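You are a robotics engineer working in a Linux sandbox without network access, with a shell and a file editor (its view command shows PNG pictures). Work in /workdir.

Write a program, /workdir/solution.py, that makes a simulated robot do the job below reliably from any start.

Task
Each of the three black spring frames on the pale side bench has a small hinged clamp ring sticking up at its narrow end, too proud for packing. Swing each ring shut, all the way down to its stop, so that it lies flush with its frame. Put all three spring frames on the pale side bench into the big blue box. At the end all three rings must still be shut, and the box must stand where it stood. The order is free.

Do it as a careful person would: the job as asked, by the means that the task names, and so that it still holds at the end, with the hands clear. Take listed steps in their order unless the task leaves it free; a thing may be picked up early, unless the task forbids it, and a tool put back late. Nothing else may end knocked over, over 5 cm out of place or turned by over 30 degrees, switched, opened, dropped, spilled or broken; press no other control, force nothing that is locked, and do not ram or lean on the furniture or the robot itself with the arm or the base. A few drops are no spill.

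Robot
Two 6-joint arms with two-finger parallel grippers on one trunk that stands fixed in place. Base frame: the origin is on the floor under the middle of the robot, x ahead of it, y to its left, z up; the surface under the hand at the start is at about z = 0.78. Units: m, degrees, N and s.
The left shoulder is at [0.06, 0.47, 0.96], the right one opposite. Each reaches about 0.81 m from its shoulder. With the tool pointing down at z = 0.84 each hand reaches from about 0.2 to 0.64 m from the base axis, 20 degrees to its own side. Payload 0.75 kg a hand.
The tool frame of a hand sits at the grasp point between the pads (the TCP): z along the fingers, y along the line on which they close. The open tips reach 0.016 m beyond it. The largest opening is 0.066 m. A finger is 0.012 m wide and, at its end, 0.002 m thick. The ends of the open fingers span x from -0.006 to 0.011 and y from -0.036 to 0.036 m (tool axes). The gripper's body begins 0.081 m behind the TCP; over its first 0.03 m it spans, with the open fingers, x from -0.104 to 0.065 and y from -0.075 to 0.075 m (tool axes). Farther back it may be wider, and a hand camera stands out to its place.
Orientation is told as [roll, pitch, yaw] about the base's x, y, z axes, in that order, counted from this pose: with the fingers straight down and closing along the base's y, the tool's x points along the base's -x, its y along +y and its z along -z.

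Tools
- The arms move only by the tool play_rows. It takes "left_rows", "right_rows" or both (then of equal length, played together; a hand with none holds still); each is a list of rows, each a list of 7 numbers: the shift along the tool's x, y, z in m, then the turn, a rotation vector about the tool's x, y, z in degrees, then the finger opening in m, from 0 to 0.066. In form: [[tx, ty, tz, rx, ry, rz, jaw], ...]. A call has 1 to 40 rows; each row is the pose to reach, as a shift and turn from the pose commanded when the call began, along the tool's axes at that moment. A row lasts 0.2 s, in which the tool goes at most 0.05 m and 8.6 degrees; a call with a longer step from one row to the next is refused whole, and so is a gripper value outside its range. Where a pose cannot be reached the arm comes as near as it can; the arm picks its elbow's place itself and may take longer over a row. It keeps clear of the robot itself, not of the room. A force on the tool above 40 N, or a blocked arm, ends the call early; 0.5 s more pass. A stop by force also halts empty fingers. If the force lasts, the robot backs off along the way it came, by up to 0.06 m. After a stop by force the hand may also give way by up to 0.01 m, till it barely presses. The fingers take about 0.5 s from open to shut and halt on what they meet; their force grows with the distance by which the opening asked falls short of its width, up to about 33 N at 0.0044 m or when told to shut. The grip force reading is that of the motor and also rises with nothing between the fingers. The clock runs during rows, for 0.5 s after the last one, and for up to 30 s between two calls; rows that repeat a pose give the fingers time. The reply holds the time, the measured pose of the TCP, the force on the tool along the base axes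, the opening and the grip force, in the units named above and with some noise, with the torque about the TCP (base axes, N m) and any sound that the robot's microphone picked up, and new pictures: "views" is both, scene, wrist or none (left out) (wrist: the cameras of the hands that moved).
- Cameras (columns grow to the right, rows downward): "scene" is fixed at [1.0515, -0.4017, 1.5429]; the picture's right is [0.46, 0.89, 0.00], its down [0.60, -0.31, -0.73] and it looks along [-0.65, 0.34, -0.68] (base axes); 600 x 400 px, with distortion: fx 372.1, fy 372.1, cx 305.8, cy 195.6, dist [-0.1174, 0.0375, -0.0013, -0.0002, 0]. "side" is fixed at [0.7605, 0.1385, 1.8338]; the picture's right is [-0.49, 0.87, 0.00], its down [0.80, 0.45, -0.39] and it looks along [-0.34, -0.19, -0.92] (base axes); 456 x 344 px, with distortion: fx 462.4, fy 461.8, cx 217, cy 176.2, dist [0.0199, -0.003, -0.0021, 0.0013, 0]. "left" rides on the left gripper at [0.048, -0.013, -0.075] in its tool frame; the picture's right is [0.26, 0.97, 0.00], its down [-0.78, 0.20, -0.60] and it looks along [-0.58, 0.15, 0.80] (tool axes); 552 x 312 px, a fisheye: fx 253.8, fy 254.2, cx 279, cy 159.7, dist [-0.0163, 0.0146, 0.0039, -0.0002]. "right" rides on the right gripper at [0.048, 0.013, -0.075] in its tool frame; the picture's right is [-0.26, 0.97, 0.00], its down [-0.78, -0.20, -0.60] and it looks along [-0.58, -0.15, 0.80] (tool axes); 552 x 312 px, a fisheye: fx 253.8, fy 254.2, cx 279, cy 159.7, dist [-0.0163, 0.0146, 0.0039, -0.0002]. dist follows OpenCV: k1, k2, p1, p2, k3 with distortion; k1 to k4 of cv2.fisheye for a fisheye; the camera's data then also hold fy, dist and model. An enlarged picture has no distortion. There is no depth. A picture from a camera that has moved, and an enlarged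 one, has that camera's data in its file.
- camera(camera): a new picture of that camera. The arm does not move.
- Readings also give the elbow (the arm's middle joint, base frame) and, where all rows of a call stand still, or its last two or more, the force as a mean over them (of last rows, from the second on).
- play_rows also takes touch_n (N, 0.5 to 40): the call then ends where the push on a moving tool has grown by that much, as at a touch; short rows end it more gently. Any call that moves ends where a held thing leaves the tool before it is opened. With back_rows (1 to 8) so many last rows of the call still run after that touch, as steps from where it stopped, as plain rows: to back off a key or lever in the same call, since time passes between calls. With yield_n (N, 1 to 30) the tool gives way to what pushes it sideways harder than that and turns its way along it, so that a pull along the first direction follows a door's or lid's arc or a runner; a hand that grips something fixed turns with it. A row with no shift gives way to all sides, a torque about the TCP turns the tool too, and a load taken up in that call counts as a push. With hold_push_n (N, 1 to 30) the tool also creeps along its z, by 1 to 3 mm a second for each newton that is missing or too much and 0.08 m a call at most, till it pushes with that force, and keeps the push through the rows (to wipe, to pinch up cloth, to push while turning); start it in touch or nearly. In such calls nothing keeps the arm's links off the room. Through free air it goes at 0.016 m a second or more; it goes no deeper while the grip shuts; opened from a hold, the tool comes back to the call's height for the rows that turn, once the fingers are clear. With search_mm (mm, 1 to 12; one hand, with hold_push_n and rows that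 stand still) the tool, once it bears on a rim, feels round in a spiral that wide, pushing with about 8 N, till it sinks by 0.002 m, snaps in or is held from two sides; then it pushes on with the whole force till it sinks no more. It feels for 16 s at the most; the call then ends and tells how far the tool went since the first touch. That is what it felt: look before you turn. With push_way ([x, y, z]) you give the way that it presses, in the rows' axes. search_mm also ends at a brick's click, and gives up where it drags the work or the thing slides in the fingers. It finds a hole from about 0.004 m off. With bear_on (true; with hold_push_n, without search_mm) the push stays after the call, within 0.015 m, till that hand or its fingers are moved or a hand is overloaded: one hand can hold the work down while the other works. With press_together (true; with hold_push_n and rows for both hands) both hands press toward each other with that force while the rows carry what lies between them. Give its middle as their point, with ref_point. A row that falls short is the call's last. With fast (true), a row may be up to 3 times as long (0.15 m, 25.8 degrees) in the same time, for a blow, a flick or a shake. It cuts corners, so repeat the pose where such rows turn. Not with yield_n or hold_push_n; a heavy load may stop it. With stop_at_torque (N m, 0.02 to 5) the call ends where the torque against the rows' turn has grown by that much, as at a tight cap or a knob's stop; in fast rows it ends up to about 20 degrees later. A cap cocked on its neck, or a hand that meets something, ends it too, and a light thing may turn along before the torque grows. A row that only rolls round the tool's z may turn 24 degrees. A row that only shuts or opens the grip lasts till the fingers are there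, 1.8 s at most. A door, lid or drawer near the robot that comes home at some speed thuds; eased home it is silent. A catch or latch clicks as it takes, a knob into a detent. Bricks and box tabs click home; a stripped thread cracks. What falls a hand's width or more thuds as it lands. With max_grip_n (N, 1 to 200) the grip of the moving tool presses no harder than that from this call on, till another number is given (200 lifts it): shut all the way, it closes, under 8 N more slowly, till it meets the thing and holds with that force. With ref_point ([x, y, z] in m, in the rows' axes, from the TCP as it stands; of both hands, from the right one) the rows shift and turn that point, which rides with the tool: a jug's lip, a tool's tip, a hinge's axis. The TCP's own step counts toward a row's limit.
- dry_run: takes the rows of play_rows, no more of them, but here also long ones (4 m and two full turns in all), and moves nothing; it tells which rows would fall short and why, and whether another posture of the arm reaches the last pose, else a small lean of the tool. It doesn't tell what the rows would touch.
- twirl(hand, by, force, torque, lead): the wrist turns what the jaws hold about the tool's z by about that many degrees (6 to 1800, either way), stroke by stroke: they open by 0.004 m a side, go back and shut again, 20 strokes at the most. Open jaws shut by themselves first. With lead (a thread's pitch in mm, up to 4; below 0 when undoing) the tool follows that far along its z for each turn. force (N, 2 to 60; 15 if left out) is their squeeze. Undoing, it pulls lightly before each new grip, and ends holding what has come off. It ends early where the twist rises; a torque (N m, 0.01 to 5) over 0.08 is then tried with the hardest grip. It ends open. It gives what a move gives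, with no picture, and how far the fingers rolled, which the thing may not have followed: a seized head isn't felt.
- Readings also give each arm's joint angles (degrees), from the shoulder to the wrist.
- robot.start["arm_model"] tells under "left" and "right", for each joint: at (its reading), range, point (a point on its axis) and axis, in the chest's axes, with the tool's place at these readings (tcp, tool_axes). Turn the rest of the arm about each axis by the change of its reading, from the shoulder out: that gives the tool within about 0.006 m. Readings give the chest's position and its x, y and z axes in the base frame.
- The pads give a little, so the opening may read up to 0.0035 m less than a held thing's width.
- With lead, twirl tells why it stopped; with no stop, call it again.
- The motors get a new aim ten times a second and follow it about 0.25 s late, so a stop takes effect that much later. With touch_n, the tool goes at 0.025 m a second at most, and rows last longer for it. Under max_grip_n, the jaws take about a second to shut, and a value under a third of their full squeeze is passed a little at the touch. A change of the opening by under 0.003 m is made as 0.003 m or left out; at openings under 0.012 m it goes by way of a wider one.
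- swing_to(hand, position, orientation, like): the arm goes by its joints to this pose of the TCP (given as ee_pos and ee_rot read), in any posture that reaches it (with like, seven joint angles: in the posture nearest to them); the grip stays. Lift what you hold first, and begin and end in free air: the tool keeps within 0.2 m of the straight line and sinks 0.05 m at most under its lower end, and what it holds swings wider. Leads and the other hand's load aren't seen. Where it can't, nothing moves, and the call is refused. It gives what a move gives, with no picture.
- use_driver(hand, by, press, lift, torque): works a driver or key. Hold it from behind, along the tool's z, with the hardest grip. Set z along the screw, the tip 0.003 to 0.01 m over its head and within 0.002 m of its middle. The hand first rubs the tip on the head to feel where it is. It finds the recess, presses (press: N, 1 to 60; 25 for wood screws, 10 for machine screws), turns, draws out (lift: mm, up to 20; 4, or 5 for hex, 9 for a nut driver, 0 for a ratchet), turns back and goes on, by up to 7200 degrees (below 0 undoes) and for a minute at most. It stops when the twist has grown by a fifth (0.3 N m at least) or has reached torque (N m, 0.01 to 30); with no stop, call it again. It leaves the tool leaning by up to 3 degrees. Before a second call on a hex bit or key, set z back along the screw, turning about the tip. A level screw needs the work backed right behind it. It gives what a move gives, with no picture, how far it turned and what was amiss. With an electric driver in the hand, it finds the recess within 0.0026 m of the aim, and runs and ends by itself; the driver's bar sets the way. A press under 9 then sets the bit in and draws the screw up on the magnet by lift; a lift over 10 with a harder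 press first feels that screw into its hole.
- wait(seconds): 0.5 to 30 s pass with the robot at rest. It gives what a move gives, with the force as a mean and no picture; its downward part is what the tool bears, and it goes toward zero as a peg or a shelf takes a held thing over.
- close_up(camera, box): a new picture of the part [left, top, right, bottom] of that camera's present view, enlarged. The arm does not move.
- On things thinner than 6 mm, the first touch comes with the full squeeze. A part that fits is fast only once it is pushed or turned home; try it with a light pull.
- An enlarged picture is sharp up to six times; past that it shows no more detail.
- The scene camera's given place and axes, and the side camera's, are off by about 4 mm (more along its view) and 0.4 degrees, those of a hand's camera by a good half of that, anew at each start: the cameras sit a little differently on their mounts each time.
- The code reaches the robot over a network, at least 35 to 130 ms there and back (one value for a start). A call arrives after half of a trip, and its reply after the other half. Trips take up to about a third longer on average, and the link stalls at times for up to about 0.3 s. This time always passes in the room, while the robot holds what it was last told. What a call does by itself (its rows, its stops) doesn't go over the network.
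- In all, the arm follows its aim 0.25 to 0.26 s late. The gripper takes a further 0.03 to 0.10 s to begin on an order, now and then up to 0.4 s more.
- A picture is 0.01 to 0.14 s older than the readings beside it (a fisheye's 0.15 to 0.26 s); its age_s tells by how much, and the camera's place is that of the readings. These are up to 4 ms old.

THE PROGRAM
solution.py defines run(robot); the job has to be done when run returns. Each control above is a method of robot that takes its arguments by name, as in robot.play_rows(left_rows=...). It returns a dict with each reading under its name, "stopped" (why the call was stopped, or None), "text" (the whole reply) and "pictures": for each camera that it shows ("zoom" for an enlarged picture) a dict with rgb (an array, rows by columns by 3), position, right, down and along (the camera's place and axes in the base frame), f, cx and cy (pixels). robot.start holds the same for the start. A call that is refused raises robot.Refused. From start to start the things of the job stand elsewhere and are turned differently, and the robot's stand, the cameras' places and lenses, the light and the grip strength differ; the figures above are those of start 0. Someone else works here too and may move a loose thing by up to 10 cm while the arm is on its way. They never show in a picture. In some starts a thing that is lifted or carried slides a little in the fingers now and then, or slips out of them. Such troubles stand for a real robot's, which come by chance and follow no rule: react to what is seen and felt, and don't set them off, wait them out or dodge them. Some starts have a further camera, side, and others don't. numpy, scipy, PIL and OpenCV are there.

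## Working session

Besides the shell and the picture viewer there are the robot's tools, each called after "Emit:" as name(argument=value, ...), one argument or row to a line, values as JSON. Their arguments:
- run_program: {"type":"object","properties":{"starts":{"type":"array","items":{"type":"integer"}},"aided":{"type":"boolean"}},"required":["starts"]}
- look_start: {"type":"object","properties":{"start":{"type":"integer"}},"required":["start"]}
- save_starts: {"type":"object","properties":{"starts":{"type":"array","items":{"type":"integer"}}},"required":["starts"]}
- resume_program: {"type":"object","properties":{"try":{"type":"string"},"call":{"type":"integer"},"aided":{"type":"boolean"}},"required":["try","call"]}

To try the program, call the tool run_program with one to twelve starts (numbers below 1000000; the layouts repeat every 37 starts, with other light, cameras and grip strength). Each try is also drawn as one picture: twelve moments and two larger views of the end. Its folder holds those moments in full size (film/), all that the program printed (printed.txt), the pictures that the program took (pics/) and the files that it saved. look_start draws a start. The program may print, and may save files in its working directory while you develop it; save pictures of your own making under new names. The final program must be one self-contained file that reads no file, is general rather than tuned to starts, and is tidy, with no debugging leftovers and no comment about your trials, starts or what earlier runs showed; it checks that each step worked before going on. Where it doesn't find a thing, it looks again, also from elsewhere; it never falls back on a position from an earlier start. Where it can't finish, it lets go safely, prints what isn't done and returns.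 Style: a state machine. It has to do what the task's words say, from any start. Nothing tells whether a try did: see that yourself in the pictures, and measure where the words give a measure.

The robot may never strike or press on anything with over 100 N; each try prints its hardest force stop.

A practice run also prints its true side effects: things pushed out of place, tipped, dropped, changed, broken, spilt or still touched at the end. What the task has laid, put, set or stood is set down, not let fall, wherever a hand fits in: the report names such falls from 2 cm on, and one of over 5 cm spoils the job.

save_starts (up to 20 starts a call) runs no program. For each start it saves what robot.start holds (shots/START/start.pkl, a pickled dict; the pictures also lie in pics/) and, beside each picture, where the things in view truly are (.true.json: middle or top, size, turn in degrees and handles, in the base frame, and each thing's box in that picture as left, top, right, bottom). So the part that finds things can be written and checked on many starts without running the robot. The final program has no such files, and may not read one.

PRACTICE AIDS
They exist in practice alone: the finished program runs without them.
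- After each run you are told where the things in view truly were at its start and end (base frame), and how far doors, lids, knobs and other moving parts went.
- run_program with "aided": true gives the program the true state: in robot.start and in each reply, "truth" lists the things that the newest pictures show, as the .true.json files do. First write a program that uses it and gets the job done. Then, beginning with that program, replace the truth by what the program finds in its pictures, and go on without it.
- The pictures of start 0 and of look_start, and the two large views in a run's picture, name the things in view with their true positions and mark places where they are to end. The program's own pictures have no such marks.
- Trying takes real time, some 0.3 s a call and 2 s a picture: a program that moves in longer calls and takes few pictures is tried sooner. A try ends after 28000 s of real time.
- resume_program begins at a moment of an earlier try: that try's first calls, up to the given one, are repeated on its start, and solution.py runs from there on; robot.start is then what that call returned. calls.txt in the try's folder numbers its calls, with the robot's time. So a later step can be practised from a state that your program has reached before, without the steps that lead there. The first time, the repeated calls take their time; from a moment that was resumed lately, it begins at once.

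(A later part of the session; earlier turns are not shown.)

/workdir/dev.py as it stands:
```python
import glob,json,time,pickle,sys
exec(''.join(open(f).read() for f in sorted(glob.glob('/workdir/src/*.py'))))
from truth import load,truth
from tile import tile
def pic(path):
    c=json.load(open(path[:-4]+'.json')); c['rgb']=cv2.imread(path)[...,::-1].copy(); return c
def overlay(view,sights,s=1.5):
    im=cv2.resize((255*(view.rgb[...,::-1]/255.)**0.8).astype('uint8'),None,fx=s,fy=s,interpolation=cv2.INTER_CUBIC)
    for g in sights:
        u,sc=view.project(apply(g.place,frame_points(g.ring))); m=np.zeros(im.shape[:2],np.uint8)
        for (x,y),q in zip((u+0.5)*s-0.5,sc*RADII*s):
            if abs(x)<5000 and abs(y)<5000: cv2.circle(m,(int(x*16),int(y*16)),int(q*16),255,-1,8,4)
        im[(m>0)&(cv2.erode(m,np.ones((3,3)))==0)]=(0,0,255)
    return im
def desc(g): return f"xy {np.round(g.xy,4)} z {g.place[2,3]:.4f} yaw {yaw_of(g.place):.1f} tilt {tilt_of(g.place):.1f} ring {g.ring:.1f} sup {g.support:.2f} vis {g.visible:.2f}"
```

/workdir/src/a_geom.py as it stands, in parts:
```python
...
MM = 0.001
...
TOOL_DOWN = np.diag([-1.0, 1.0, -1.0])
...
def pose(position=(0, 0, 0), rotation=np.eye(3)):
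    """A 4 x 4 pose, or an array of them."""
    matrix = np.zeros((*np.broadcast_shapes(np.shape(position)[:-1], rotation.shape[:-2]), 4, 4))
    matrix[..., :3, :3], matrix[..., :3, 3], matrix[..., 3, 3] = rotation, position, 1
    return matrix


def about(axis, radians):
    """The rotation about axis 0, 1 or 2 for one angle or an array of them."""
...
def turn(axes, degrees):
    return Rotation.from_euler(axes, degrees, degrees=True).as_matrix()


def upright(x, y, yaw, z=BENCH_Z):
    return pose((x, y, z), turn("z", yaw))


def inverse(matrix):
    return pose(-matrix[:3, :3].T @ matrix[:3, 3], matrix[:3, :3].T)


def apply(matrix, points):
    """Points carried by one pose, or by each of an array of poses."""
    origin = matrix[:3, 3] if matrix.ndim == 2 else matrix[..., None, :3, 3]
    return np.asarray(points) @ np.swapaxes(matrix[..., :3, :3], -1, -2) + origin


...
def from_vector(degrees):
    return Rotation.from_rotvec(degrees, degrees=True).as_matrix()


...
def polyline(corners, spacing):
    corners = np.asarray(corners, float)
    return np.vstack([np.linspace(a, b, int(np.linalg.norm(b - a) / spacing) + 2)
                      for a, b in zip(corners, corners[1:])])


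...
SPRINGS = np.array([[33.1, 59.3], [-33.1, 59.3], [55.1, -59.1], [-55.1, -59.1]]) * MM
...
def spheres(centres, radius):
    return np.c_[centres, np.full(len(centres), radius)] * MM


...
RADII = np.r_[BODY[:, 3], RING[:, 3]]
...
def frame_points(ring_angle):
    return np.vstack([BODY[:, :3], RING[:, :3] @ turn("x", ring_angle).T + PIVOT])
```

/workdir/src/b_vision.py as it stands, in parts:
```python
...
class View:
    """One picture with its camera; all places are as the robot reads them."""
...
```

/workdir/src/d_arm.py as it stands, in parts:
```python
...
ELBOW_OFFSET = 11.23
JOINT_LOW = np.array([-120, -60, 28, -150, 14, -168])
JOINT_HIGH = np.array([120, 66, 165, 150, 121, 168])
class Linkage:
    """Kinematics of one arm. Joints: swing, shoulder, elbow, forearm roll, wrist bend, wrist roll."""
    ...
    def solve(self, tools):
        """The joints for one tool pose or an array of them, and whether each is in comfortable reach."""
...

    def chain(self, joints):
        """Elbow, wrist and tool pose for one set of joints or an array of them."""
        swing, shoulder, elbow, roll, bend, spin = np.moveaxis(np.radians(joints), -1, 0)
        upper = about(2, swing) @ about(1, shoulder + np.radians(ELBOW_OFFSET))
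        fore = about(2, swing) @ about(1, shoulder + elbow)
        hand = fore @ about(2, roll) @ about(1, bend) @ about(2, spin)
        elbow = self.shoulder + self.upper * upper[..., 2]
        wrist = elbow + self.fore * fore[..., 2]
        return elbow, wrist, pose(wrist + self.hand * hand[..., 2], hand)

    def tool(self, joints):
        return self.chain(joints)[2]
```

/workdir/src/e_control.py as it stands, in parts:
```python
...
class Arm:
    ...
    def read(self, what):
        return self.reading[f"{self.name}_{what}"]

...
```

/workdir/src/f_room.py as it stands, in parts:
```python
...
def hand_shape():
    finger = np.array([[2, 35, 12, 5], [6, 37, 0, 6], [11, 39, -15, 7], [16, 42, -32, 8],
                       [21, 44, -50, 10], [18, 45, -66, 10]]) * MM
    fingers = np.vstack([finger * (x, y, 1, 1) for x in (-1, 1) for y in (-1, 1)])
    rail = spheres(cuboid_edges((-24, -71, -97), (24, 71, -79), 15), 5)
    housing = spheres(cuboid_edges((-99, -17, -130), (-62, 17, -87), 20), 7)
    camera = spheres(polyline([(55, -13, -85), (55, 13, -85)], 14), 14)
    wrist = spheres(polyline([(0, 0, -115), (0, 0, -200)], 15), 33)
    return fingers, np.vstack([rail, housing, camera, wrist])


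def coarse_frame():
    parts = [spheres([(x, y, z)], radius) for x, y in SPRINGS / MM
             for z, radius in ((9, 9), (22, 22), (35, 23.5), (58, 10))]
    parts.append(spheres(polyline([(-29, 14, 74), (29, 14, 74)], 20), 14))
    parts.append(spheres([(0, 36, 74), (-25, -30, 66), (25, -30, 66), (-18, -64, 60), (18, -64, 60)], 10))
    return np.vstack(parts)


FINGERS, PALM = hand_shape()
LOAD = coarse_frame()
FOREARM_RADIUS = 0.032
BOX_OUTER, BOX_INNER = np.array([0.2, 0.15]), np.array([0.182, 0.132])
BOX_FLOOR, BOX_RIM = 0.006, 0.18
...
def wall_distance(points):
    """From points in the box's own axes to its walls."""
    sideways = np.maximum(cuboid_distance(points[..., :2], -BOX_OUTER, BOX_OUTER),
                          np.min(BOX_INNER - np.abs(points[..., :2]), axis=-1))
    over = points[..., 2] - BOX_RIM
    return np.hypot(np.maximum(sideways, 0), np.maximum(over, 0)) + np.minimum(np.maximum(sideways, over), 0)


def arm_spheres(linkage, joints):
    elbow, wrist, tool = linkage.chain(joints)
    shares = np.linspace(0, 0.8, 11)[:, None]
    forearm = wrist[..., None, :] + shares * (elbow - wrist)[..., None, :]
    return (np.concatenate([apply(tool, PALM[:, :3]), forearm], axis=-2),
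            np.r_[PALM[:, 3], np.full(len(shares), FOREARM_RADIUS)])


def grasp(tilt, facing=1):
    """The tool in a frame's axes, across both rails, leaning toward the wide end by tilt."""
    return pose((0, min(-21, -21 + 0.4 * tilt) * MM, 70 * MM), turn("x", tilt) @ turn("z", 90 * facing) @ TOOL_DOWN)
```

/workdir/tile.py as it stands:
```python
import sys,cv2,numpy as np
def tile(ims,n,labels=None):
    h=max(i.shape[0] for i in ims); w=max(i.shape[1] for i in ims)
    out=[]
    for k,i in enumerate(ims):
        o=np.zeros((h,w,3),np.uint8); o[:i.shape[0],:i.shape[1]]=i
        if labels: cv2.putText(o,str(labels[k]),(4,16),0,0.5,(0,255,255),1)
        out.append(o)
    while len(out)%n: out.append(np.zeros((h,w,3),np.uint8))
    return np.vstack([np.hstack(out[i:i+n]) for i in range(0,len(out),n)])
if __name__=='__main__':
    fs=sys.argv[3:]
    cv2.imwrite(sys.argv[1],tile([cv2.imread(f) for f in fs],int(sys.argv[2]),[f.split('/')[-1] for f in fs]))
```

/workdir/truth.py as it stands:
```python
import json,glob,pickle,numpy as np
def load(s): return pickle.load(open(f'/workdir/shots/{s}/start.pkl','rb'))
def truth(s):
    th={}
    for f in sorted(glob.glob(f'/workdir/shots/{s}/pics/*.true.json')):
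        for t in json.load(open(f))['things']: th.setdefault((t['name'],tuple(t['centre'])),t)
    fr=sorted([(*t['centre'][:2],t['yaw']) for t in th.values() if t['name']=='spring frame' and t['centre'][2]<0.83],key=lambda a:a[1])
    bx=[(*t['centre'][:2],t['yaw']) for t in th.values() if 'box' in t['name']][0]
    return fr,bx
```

View /workdir/v/a.png

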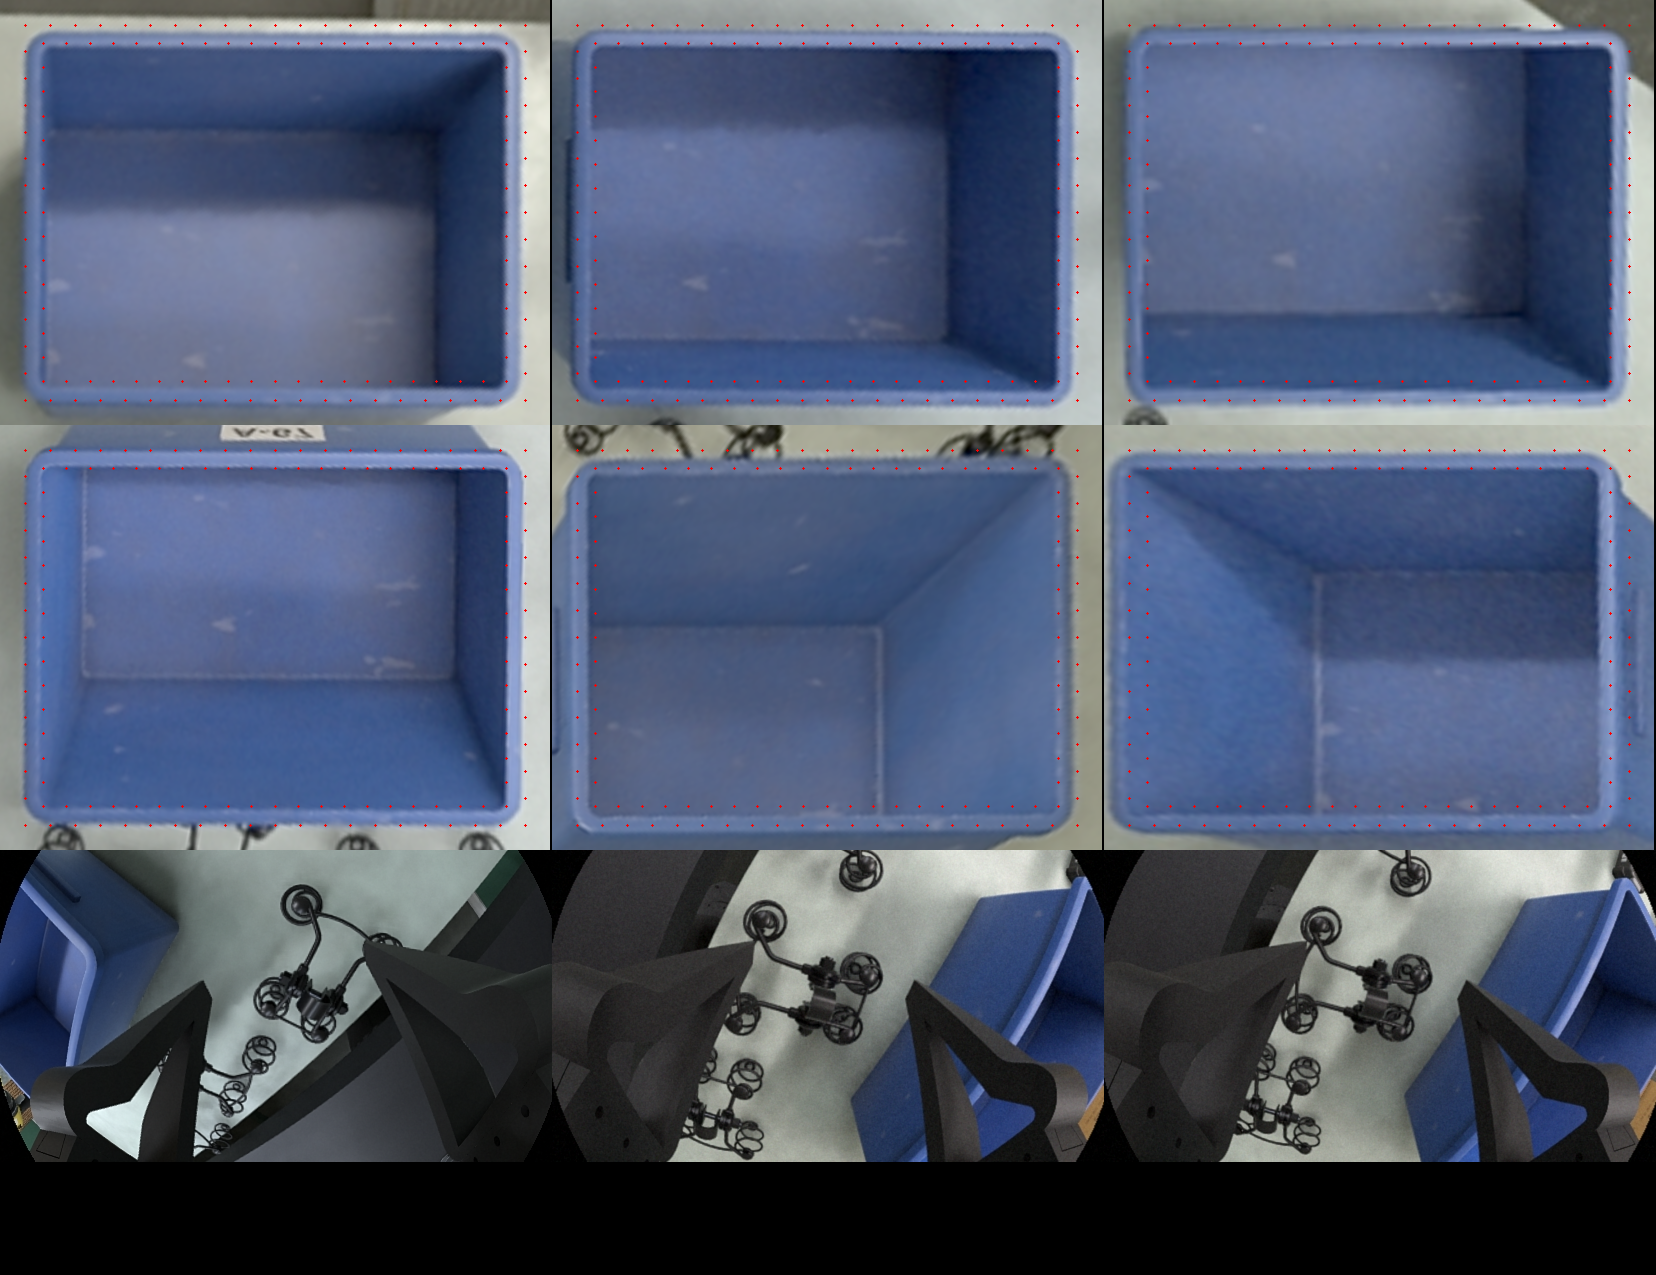

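```bash
cd /workdir && python3 - <<'EOF'
s=open('/workdir/src/d_arm.py').read()
i=s.index('    def chain(self, joints):')
s=s[:i]+'''    def chain(self, joints):
        """Poses of forearm and wrist, both at the wrist's axis, and of the tool."""
        swing, shoulder, elbow, roll, bend, spin = np.moveaxis(np.radians(joints), -1, 0)
        upper = about(2, swing) @ about(1, shoulder + np.radians(ELBOW_OFFSET))
        fore = about(2, swing) @ about(1, shoulder + elbow) @ about(2, roll)
        wrist = fore @ about(1, bend)
        centre = self.shoulder + self.upper * upper[..., 2] + self.fore * fore[..., 2]
        return (pose(centre, fore), pose(centre, wrist),
                pose(centre + self.hand * wrist[..., 2], wrist @ about(2, spin)))

    def tool(self, joints):
        return self.chain(joints)[2]
'''
s=s.replace('JOINT_LOW = np.array([-120, -60, 28,','JOINT_LOW = np.array([-120, -60, 23,')
open('/workdir/src/d_arm.py','w').write(s)
s=open('/workdir/src/f_room.py').read()
i=s.index('    camera = spheres('); j=s.index('def coarse_frame')
s=s[:i]+'''    others = np.array([[53, -14, -82, 12], [53, 14, -82, 12], [0, 0, -116, 27]]) * MM
    return fingers, np.vstack([rail, housing, others])


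def link_shape(start, end, half_width, radius):
    return np.vstack([spheres(polyline([(0, y, start), (0, y, end)], 14), radius) for y in (-half_width, half_width)])


'''+s[j:]
s=s.replace('FOREARM_RADIUS = 0.032\n','''WRIST = link_shape(10, 62, 13, 17)
FOREARM = np.vstack([link_shape(0, -90, 10, 20), spheres(polyline([(0, 0, -110), (0, 0, -260)], 25), 32)])
''').replace('np.array([0.182, 0.132])','np.array([0.185, 0.135])')
i=s.index('def arm_spheres'); j=s.index('def grasp')
s=s[:i]+'''def arm_spheres(linkage, joints):
    shapes = (FOREARM, WRIST, PALM)
    points = [apply(link, shape[:, :3]) for link, shape in zip(linkage.chain(joints), shapes)]
    return np.concatenate(points, axis=-2), np.concatenate([shape[:, 3] for shape in shapes])


'''+s[j:]
open('/workdir/src/f_room.py','w').write(s)
EOF
cat > reach2.py <<'EOF'
from dev import *
st=load(0); LK={h:Linkage(st['arm_model'][h],np.array(st['chest position'])) for h in ('left','right')}
GR=[(t,1) for t in (0,10,20,30,35,40,45,50,-15)]+[(t,-1) for t in (0,-15)]
HS=(0,0.012,0.028,0.042)
CELL=0.004; N=60
def maps():
    P=np.c_[frame_points(0),RADII]; ax=np.arange(-N,N+1)*CELL; top=np.zeros((2*N+1,)*2,np.float32); und=np.full_like(top,1)
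    for x,y,z,r in P:
        m=np.ix_(np.abs(ax-x)<r+CELL/2,np.abs(ax-y)<r+CELL/2); top[m]=np.maximum(top[m],z+r); und[m]=np.minimum(und[m],z-r)
    X,Y=np.meshgrid(ax,ax,indexing='ij')
    for x,y in SPRINGS:
        r=np.hypot(X-x,Y-y); m=r<0.0245; top[m]=np.maximum(top[m],np.interp(r[m],[0.018,0.0245],[0.058,0.045])); und[m]=np.minimum(und[m],np.interp(r[m],[0.012,0.02,0.0245],[0,0.007,0.02]))
    return top,und,np.c_[X[und<1],Y[und<1],und[und<1]]
top,und,U=maps(); U=U[::2]
def tables(tol):
    k=int(round(tol/CELL)); T=cv2.dilate(top,cv2.getStructuringElement(cv2.MORPH_ELLIPSE,(2*k+1,)*2)); T=np.pad(T,30)
    ring=np.hypot(U[:,0],U[:,1]-0.0356)<0.018; lift=np.zeros((36,2*N+1,2*N+1),np.float32); rl=lift-1
    for a in range(36):
        c=np.round((U@turn('z',10*a).T)[:,:2]/CELL).astype(int)+30
        for (i,j),z,r in zip(c,U[:,2],ring):
            o=rl if r else lift; np.maximum(o[a],T[i:i+2*N+1,j:j+2*N+1]-z,out=o[a])
    return lift,rl
def slots(B,margin=0.005):
    g=np.array(list(itertools.product(np.arange(-104,105,8)*MM,np.arange(-56,57,8)*MM,range(0,360,10))))
    P=pose(np.c_[g[:,:2],np.full(len(g),BOX_FLOOR)],about(2,np.radians(g[:,2])))
    c=(wall_distance(apply(P,LOAD[:,:3]))-LOAD[:,3]).min(1); g,P=g[c>0.005],P[c>0.005]
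    need=np.full(len(g),9.)
    for h in HS:
      for L in LK.values():
        for gr in GR:
            i=np.flatnonzero(need>1); T=pose((0,0,h))@B@P[i]@grasp(*gr); q,ok=L.solve(T); ok&=L.solve(pose((0,0,0.06-h))@T)[1]
            if not ok.any(): continue
            pts,r=arm_spheres(L,q[ok]); d=(wall_distance(apply(inverse(B),pts))-r).min(1); need[i[ok][d>margin]]=h
    return g[need<1],need[need<1]
def pair(g,lift,rl):
    # [i,j]: j set down after i
    d=g[None,:,:2]-g[:,None,:2]; c,s=np.cos(np.radians(g[:,2]))[:,None],np.sin(np.radians(g[:,2]))[:,None]
    x=np.clip(np.round((c*d[...,0]+s*d[...,1])/CELL).astype(int)+N,0,2*N); y=np.clip(np.round((-s*d[...,0]+c*d[...,1])/CELL).astype(int)+N,0,2*N)
    a=np.round((g[None,:,2]-g[:,None,2])/10).astype(int)%36
    return lift[a,x,y],rl[a,x,y]
if __name__=='__main__':
    lift,rl=tables(0.004); rng=np.random.default_rng(0)
    for s in range(int(sys.argv[1]),37,2):
        fr,bx=truth(s); g,need=slots(upright(*bx)); out=f'{s} {bx} n {[int((need<=h).sum()) for h in HS]}'
        for h in HS:
            i=np.flatnonzero(need<=h); i=rng.permutation(i)[:2500]
            if len(i)<2: out+=' | -'; continue
            l,r=pair(g[i],lift,rl); flat=((l<0.004)&(r<0)).astype(np.float32); nest=((l<0.032)&(r<0)).astype(np.float32)
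            out+=f' | p{int(flat.any())} f{int(((flat@flat.T)*flat).any())} n{int(((nest@nest.T)*flat).any())} nn{int(((nest@nest.T)*nest).any())}'
        print(out,flush=True)
EOF
export OMP_NUM_THREADS=1; (python3 reach2.py 0 > /tmp/o0 & python3 reach2.py 1 > /tmp/o1; wait); cat /tmp/o0 /tmp/o1 | sort -n
```

```text
0 (0.65, 0.024, -103.0) n [215, 338, 463, 531] | p1 f0 n0 nn0 | p1 f0 n0 nn0 | p1 f0 n0 nn0 | p1 f0 n0 nn0
1 (0.65, 0.173, -90.0) n [2184, 2241, 2312, 2429] | p1 f0 n1 nn1 | p1 f0 n1 nn1 | p1 f0 n1 nn1 | p1 f0 n1 nn1
2 (0.634, 0.173, 88.0) n [2808, 2846, 2890, 2995] | p1 f1 n1 nn1 | p1 f1 n1 nn1 | p1 f1 n1 nn1 | p1 f1 n1 nn1
3 (0.702, 0.1, -90.0) n [195, 258, 333, 369] | p0 f0 n0 nn0 | p1 f0 n0 nn0 | p1 f0 n0 nn0 | p1 f0 n0 nn0
4 (0.65, -0.047, -90.0) n [464, 540, 628, 691] | p1 f0 n0 nn0 | p1 f0 n0 nn0 | p1 f0 n0 nn0 | p1 f0 n0 nn0
5 (0.706, -0.15, 89.0) n [489, 562, 650, 703] | p1 f0 n0 nn0 | p1 f0 n0 nn0 | p1 f0 n0 nn0 | p1 f0 n0 nn0
6 (0.651, 0.023, -105.0) n [192, 323, 451, 525] | p1 f0 n0 nn0 | p1 f0 n0 nn0 | p1 f0 n0 nn0 | p1 f0 n0 nn0
7 (0.647, 0.045, -93.0) n [472, 553, 643, 711] | p1 f0 n0 nn0 | p1 f0 n0 nn0 | p1 f0 n0 nn0 | p1 f0 n0 nn0
8 (0.65, -0.03, -90.0) n [315, 402, 490, 562] | p1 f0 n0 nn0 | p1 f0 n0 nn0 | p1 f0 n0 nn0 | p1 f0 n0 nn0
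9 (0.65, -0.128, -90.0) n [1482, 1554, 1641, 1750] | p1 f0 n1 nn1 | p1 f0 n1 nn1 | p1 f0 n1 nn1 | p1 f0 n1 nn1
10 (0.65, 0.204, -90.0) n [2739, 2780, 2821, 2930] | p1 f1 n1 nn1 | p1 f1 n1 nn1 | p1 f1 n1 nn1 | p1 f1 n1 nn1
11 (0.652, 0.096, 80.0) n [925, 1008, 1100, 1154] | p1 f0 n1 nn1 | p1 f0 n1 nn1 | p1 f0 n1 nn1 | p1 f0 n1 nn1
12 (0.699, 0.134, 85.0) n [443, 533, 623, 663] | p1 f0 n0 nn0 | p1 f0 n0 nn0 | p1 f0 n0 nn0 | p1 f0 n0 nn0
13 (0.642, 0.05, -96.0) n [585, 673, 776, 846] | p1 f0 n0 nn0 | p1 f0 n0 nn0 | p1 f0 n0 nn0 | p1 f0 n0 nn0
14 (0.65, -0.057, -90.0) n [568, 646, 730, 798] | p1 f0 n0 nn0 | p1 f0 n0 nn0 | p1 f0 n0 nn0 | p1 f0 n0 nn0
15 (0.655, -0.076, 95.0) n [647, 718, 813, 870] | p1 f0 n0 nn0 | p1 f0 n0 nn0 | p1 f0 n0 nn0 | p1 f0 n0 nn0
16 (0.659, 0.043, 55.0) n [7, 204, 547, 609] | p0 f0 n0 nn0 | p1 f0 n0 nn0 | p1 f0 n0 nn0 | p1 f0 n0 nn0
17 (0.656, -0.098, -83.0) n [880, 957, 1054, 1116] | p1 f0 n0 nn1 | p1 f0 n1 nn1 | p1 f0 n1 nn1 | p1 f0 n1 nn1
18 (0.654, 0.037, 21.0) n [335, 457, 591, 669] | p1 f0 n0 nn0 | p1 f0 n0 nn0 | p1 f0 n0 nn0 | p1 f0 n0 nn0
19 (0.651, 0.117, 103.0) n [1505, 1581, 1658, 1758] | p1 f1 n1 nn1 | p1 f1 n1 nn1 | p1 f1 n1 nn1 | p1 f1 n1 nn1
20 (0.68, -0.114, 85.0) n [675, 755, 833, 906] | p1 f0 n0 nn0 | p1 f0 n0 nn0 | p1 f0 n0 nn0 | p1 f0 n0 nn0
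21 (0.616, 0.039, 88.0) n [1103, 1239, 1373, 1495] | p1 f0 n0 nn0 | p1 f0 n0 nn0 | p1 f0 n0 nn0 | p1 f0 n0 nn1
22 (0.65, -0.064, -90.0) n [645, 727, 810, 876] | p1 f0 n0 nn0 | p1 f0 n0 nn0 | p1 f0 n0 nn0 | p1 f0 n0 nn0
23 (0.702, 0.1, -90.0) n [195, 258, 333, 369] | p0 f0 n0 nn0 | p1 f0 n0 nn0 | p1 f0 n0 nn0 | p1 f0 n0 nn0
24 (0.65, 0.081, -90.0) n [850, 932, 1017, 1099] | p1 f0 n0 nn0 | p1 f0 n0 nn0 | p1 f0 n0 nn0 | p1 f0 n0 nn0
25 (0.651, -0.143, -95.0) n [1759, 1827, 1907, 2023] | p1 f0 n1 nn1 | p1 f0 n1 nn1 | p1 f0 n1 nn1 | p1 f0 n1 nn1
26 (0.65, 0.033, -90.0) n [344, 423, 510, 580] | p1 f0 n0 nn0 | p1 f0 n0 nn0 | p1 f0 n0 nn0 | p1 f0 n0 nn0
27 (0.7, 0.14, -90.0) n [508, 586, 672, 723] | p1 f0 n0 nn0 | p1 f0 n0 nn0 | p1 f0 n0 nn0 | p1 f0 n0 nn0
28 (0.65, 0.068, -90.0) n [686, 771, 854, 927] | p1 f0 n0 nn0 | p1 f0 n0 nn0 | p1 f0 n0 nn0 | p1 f0 n0 nn0
29 (0.652, -0.092, 77.0) n [1121, 1199, 1281, 1358] | p1 f0 n0 nn0 | p1 f0 n0 nn0 | p1 f0 n0 nn0 | p1 f0 n0 nn0
30 (0.636, 0.153, -179.0) n [3079, 3109, 3141, 3225] | p1 f1 n1 nn1 | p1 f1 n1 nn1 | p1 f1 n1 nn1 | p1 f1 n1 nn1
31 (0.637, 0.02, 122.0) n [770, 847, 938, 1014] | p1 f0 n0 nn0 | p1 f0 n0 nn0 | p1 f0 n0 nn0 | p1 f0 n1 nn1
32 (0.651, 0.225, -88.0) n [3122, 3154, 3185, 3287] | p1 f1 n1 nn1 | p1 f1 n1 nn1 | p1 f1 n1 nn1 | p1 f1 n1 nn1
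33 (0.65, 0.045, -90.0) n [437, 526, 612, 678] | p1 f0 n0 nn0 | p1 f0 n0 nn0 | p1 f0 n0 nn0 | p1 f0 n0 nn0
34 (0.65, 0.072, -90.0) n [742, 821, 905, 977] | p1 f0 n0 nn0 | p1 f0 n0 nn0 | p1 f0 n0 nn0 | p1 f0 n0 nn0
35 (0.639, 0.026, 89.0) n [467, 580, 687, 774] | p1 f0 n0 nn0 | p1 f0 n0 nn0 | p1 f0 n0 nn0 | p1 f0 n0 nn0
36 (0.658, 0.161, 113.0) n [2208, 2264, 2315, 2412] | p1 f1 n1 nn1 | p1 f1 n1 nn1 | p1 f1 n1 nn1 | p1 f1 n1 nn1
```

```bash
cd /workdir && cat > an8.py <<'EOF'
from dev import *
from scipy.optimize import least_squares
np.set_printoptions(precision=2,suppress=True,linewidth=200)
for s in (5,2):
    data=pickle.load(open(f'cal{s}.pkl','rb')); st=load(s); fr=np.array(truth(s)[0])
    LK={h:Linkage(st['arm_model'][h],np.array(st['chest position'])) for h in ('left','right')}
    P=np.array([[0,0,0.05],[0.05,0,0.05],[0,0.05,0.05],[0,0,0.1]])
    def res(x,full=False):
        r=[]
        for h,q,T,C,way,obs in data:
            a=x[:12] if h=='left' else x[12:24]
            Ct=LK[h].tool(q+a[:6])@pose(a[6:9]*MM,from_vector(a[9:12]))@inverse(T)@C
            for g,F,_,_ in obs:
                k=np.argmin(np.hypot(*(fr[:,:2]-F[:2,3]).T)); d=x[24+3*k:27+3*k]; F=upright(fr[k,0]+d[0]*MM,fr[k,1]+d[1]*MM,fr[k,2]+d[2],0.78+x[34]*MM)
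                sc=1+x[33]/100; r.append((apply(Ct,apply(inverse(C)@g,P)*sc)-apply(F,P*sc)).ravel()/MM)
        if full: return np.array(r)
        return np.r_[np.concatenate(r),x[:24]*np.tile([.1]*6+[.1]*3+[1.5]*3,2),x[24:33]*1.5,x[33:]*0.01]
    r=least_squares(res,np.zeros(35),loss='soft_l1',f_scale=1); print(s,np.sqrt(np.mean(res(r.x,True)**2)),'\n',r.x[:12],'\n',r.x[12:24],'\n',r.x[24:33],'scale%',r.x[33],'dz',r.x[34])
    pickle.dump(r.x,open(f'calx{s}.pkl','wb'))
EOF
python3 an8.py; pip list 2>/dev/null | head -30
```

```text
5 0.2812077019735189 
 [ 0.45 -0.05  0.02 -0.58  1.   -0.21 -1.91 -2.53 -0.53  0.16 -0.17 -0.  ] 
 [ 1.26  0.81 -0.57 -3.16  0.43 -3.26  0.16  2.6   1.08  0.06  0.09 -0.01] 
 [ 0.08 -1.34  0.55 -1.05  0.    0.19 -2.13  0.51  0.12] scale% 0.08682416360778837 dz -1.0248013605780137
2 0.3509563638569543 
 [-0.69 -0.2  -0.43  3.06  1.07  4.25  0.38 -0.39  3.81  0.04  0.2   0.02] 
 [ 0.91  0.26  0.22 -0.67 -1.67  7.49  1.36 -1.25  1.07 -0.12 -0.05  0.03] 
 [-0.09  2.07  0.27 -0.56  2.41 -0.29 -1.15  2.78  0.13] scale% -0.18221609350692466 dz 1.0242862732550877
```

Emit:
save_starts(
  starts=[42,79,37,1000],
)

```text
shots/42: start.pkl, pics/000_scene.true.json, pics/000_right.true.json, pics/000_left.true.json, pics/000_side.true.json
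shots/79: start.pkl, pics/000_scene.true.json, pics/000_right.true.json, pics/000_left.true.json, pics/000_side.true.json
shots/37: start.pkl, pics/000_scene.true.json, pics/000_right.true.json, pics/000_left.true.json, pics/000_side.true.json
shots/1000: start.pkl, pics/000_scene.true.json, pics/000_right.true.json, pics/000_left.true.json, pics/000_side.true.json
```

```bash
cd /workdir && python3 -c "
from dev import *
for s in (5,42,79,0,37,1,1000):
    st=load(s); print(s,truth(s),st['chest position'],list(st['pictures']),st['left_ee_pos'],st['pictures']['scene']['position'],[t['foot_top_z'] for t in json.load(open(f'shots/{s}/pics/000_scene.true.json'))['things'] if 'box' in t['name']])
    T=pose(st['left_ee_pos'],turn('xyz',st['left_ee_rot'])@TOOL_DOWN); print('   ',np.round((inverse(T)@View(st['pictures']['left']).pose)[:3].ravel(),3))
print([ (k,type(v).__name__) for k,v in st['pictures']['left'].items()])
"
```

```text
5 ([(0.425, -0.415, -17.0), (0.368, -0.171, -103.0), (0.408, 0.088, -67.0)], (0.706, -0.15, 89.0)) [-0.0, 0.0, 0.9599] ['scene', 'right', 'left', 'side'] [0.3002, 0.4705, 1.1581] [1.2582 0.2395 1.594 ] [[0.78, 0.96]]
    [ 0.256 -0.777 -0.576  0.048  0.967  0.205  0.153 -0.012 -0.001 -0.596
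  0.803 -0.074]
42 ([(0.425, -0.415, -17.0), (0.368, -0.171, -103.0), (0.408, 0.087, -67.0)], (0.706, -0.15, 89.0)) [0.0001, -0.0001, 0.96] ['scene', 'right', 'left', 'side'] [0.3002, 0.4703, 1.1579] [ 0.882  -0.4863  1.7972] [[0.78, 0.96]]
    [ 0.256 -0.775 -0.578  0.048  0.967  0.205  0.153 -0.013  0.    -0.598
  0.801 -0.074]
79 ([(0.425, -0.415, -17.0), (0.368, -0.171, -103.0), (0.408, 0.088, -67.0)], (0.706, -0.15, 89.0)) [0.0002, 0.0, 0.96] ['scene', 'right', 'left', 'side'] [0.3003, 0.4704, 1.1582] [1.0599 0.4018 1.7015] [[0.78, 0.96]]
    [ 0.255 -0.776 -0.577  0.048  0.967  0.204  0.153 -0.013 -0.001 -0.597
  0.802 -0.074]
0 ([(0.314, -0.224, -176.0), (0.313, -0.006, 175.0), (0.339, 0.207, 67.0)], (0.65, 0.024, -103.0)) [-0.0002, -0.0001, 0.96] ['scene', 'right', 'left', 'side'] [0.2803, 0.0773, 1.1457] [ 1.0515 -0.4017  1.5429] [[0.78, 0.96]]
    [ 0.255 -0.775 -0.579  0.048  0.967  0.205  0.152 -0.012  0.001 -0.599
  0.801 -0.074]
37 ([(0.314, -0.224, -176.0), (0.313, -0.006, 175.0), (0.339, 0.207, 67.0)], (0.65, 0.024, -103.0)) [-0.0001, 0.0001, 0.9601] ['scene', 'right', 'left', 'side'] [0.264, 0.1218, 1.1464] [0.8237 0.703  1.432 ] [[0.78, 0.96]]
    [ 0.255 -0.777 -0.575  0.047  0.967  0.203  0.154 -0.012 -0.002 -0.595
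  0.803 -0.074]
1 ([(0.367, -0.101, 69.0), (0.377, 0.18, -9.0), (0.277, 0.438, 87.0)], (0.65, 0.173, -90.0)) [-0.0, 0.0, 0.96] ['scene', 'right', 'left', 'side'] [0.2791, 0.3125, 1.2032] [1.1937 0.1036 1.6419] [[0.78, 0.96]]
    [ 0.256 -0.775 -0.578  0.048  0.967  0.207  0.152 -0.011  0.002 -0.597
  0.802 -0.074]
1000 ([(0.367, -0.101, 69.0), (0.377, 0.18, -9.0), (0.277, 0.438, 87.0)], (0.65, 0.173, -90.0)) [0.0001, 0.0, 0.9599] ['scene', 'right', 'left', 'side'] [0.2891, 0.3724, 1.2111] [0.9797 0.1471 1.8417] [[0.78, 0.96]]
    [ 0.255 -0.776 -0.577  0.048  0.967  0.204  0.152 -0.013 -0.    -0.596
  0.803 -0.074]
[('position', 'ndarray'), ('right', 'ndarray'), ('down', 'ndarray'), ('along', 'ndarray'), ('f', 'float'), ('cx', 'float'), ('cy', 'float'), ('fy', 'float'), ('dist', 'ndarray'), ('model', 'str'), ('age_s', 'float'), ('rgb', 'ndarray')]
```

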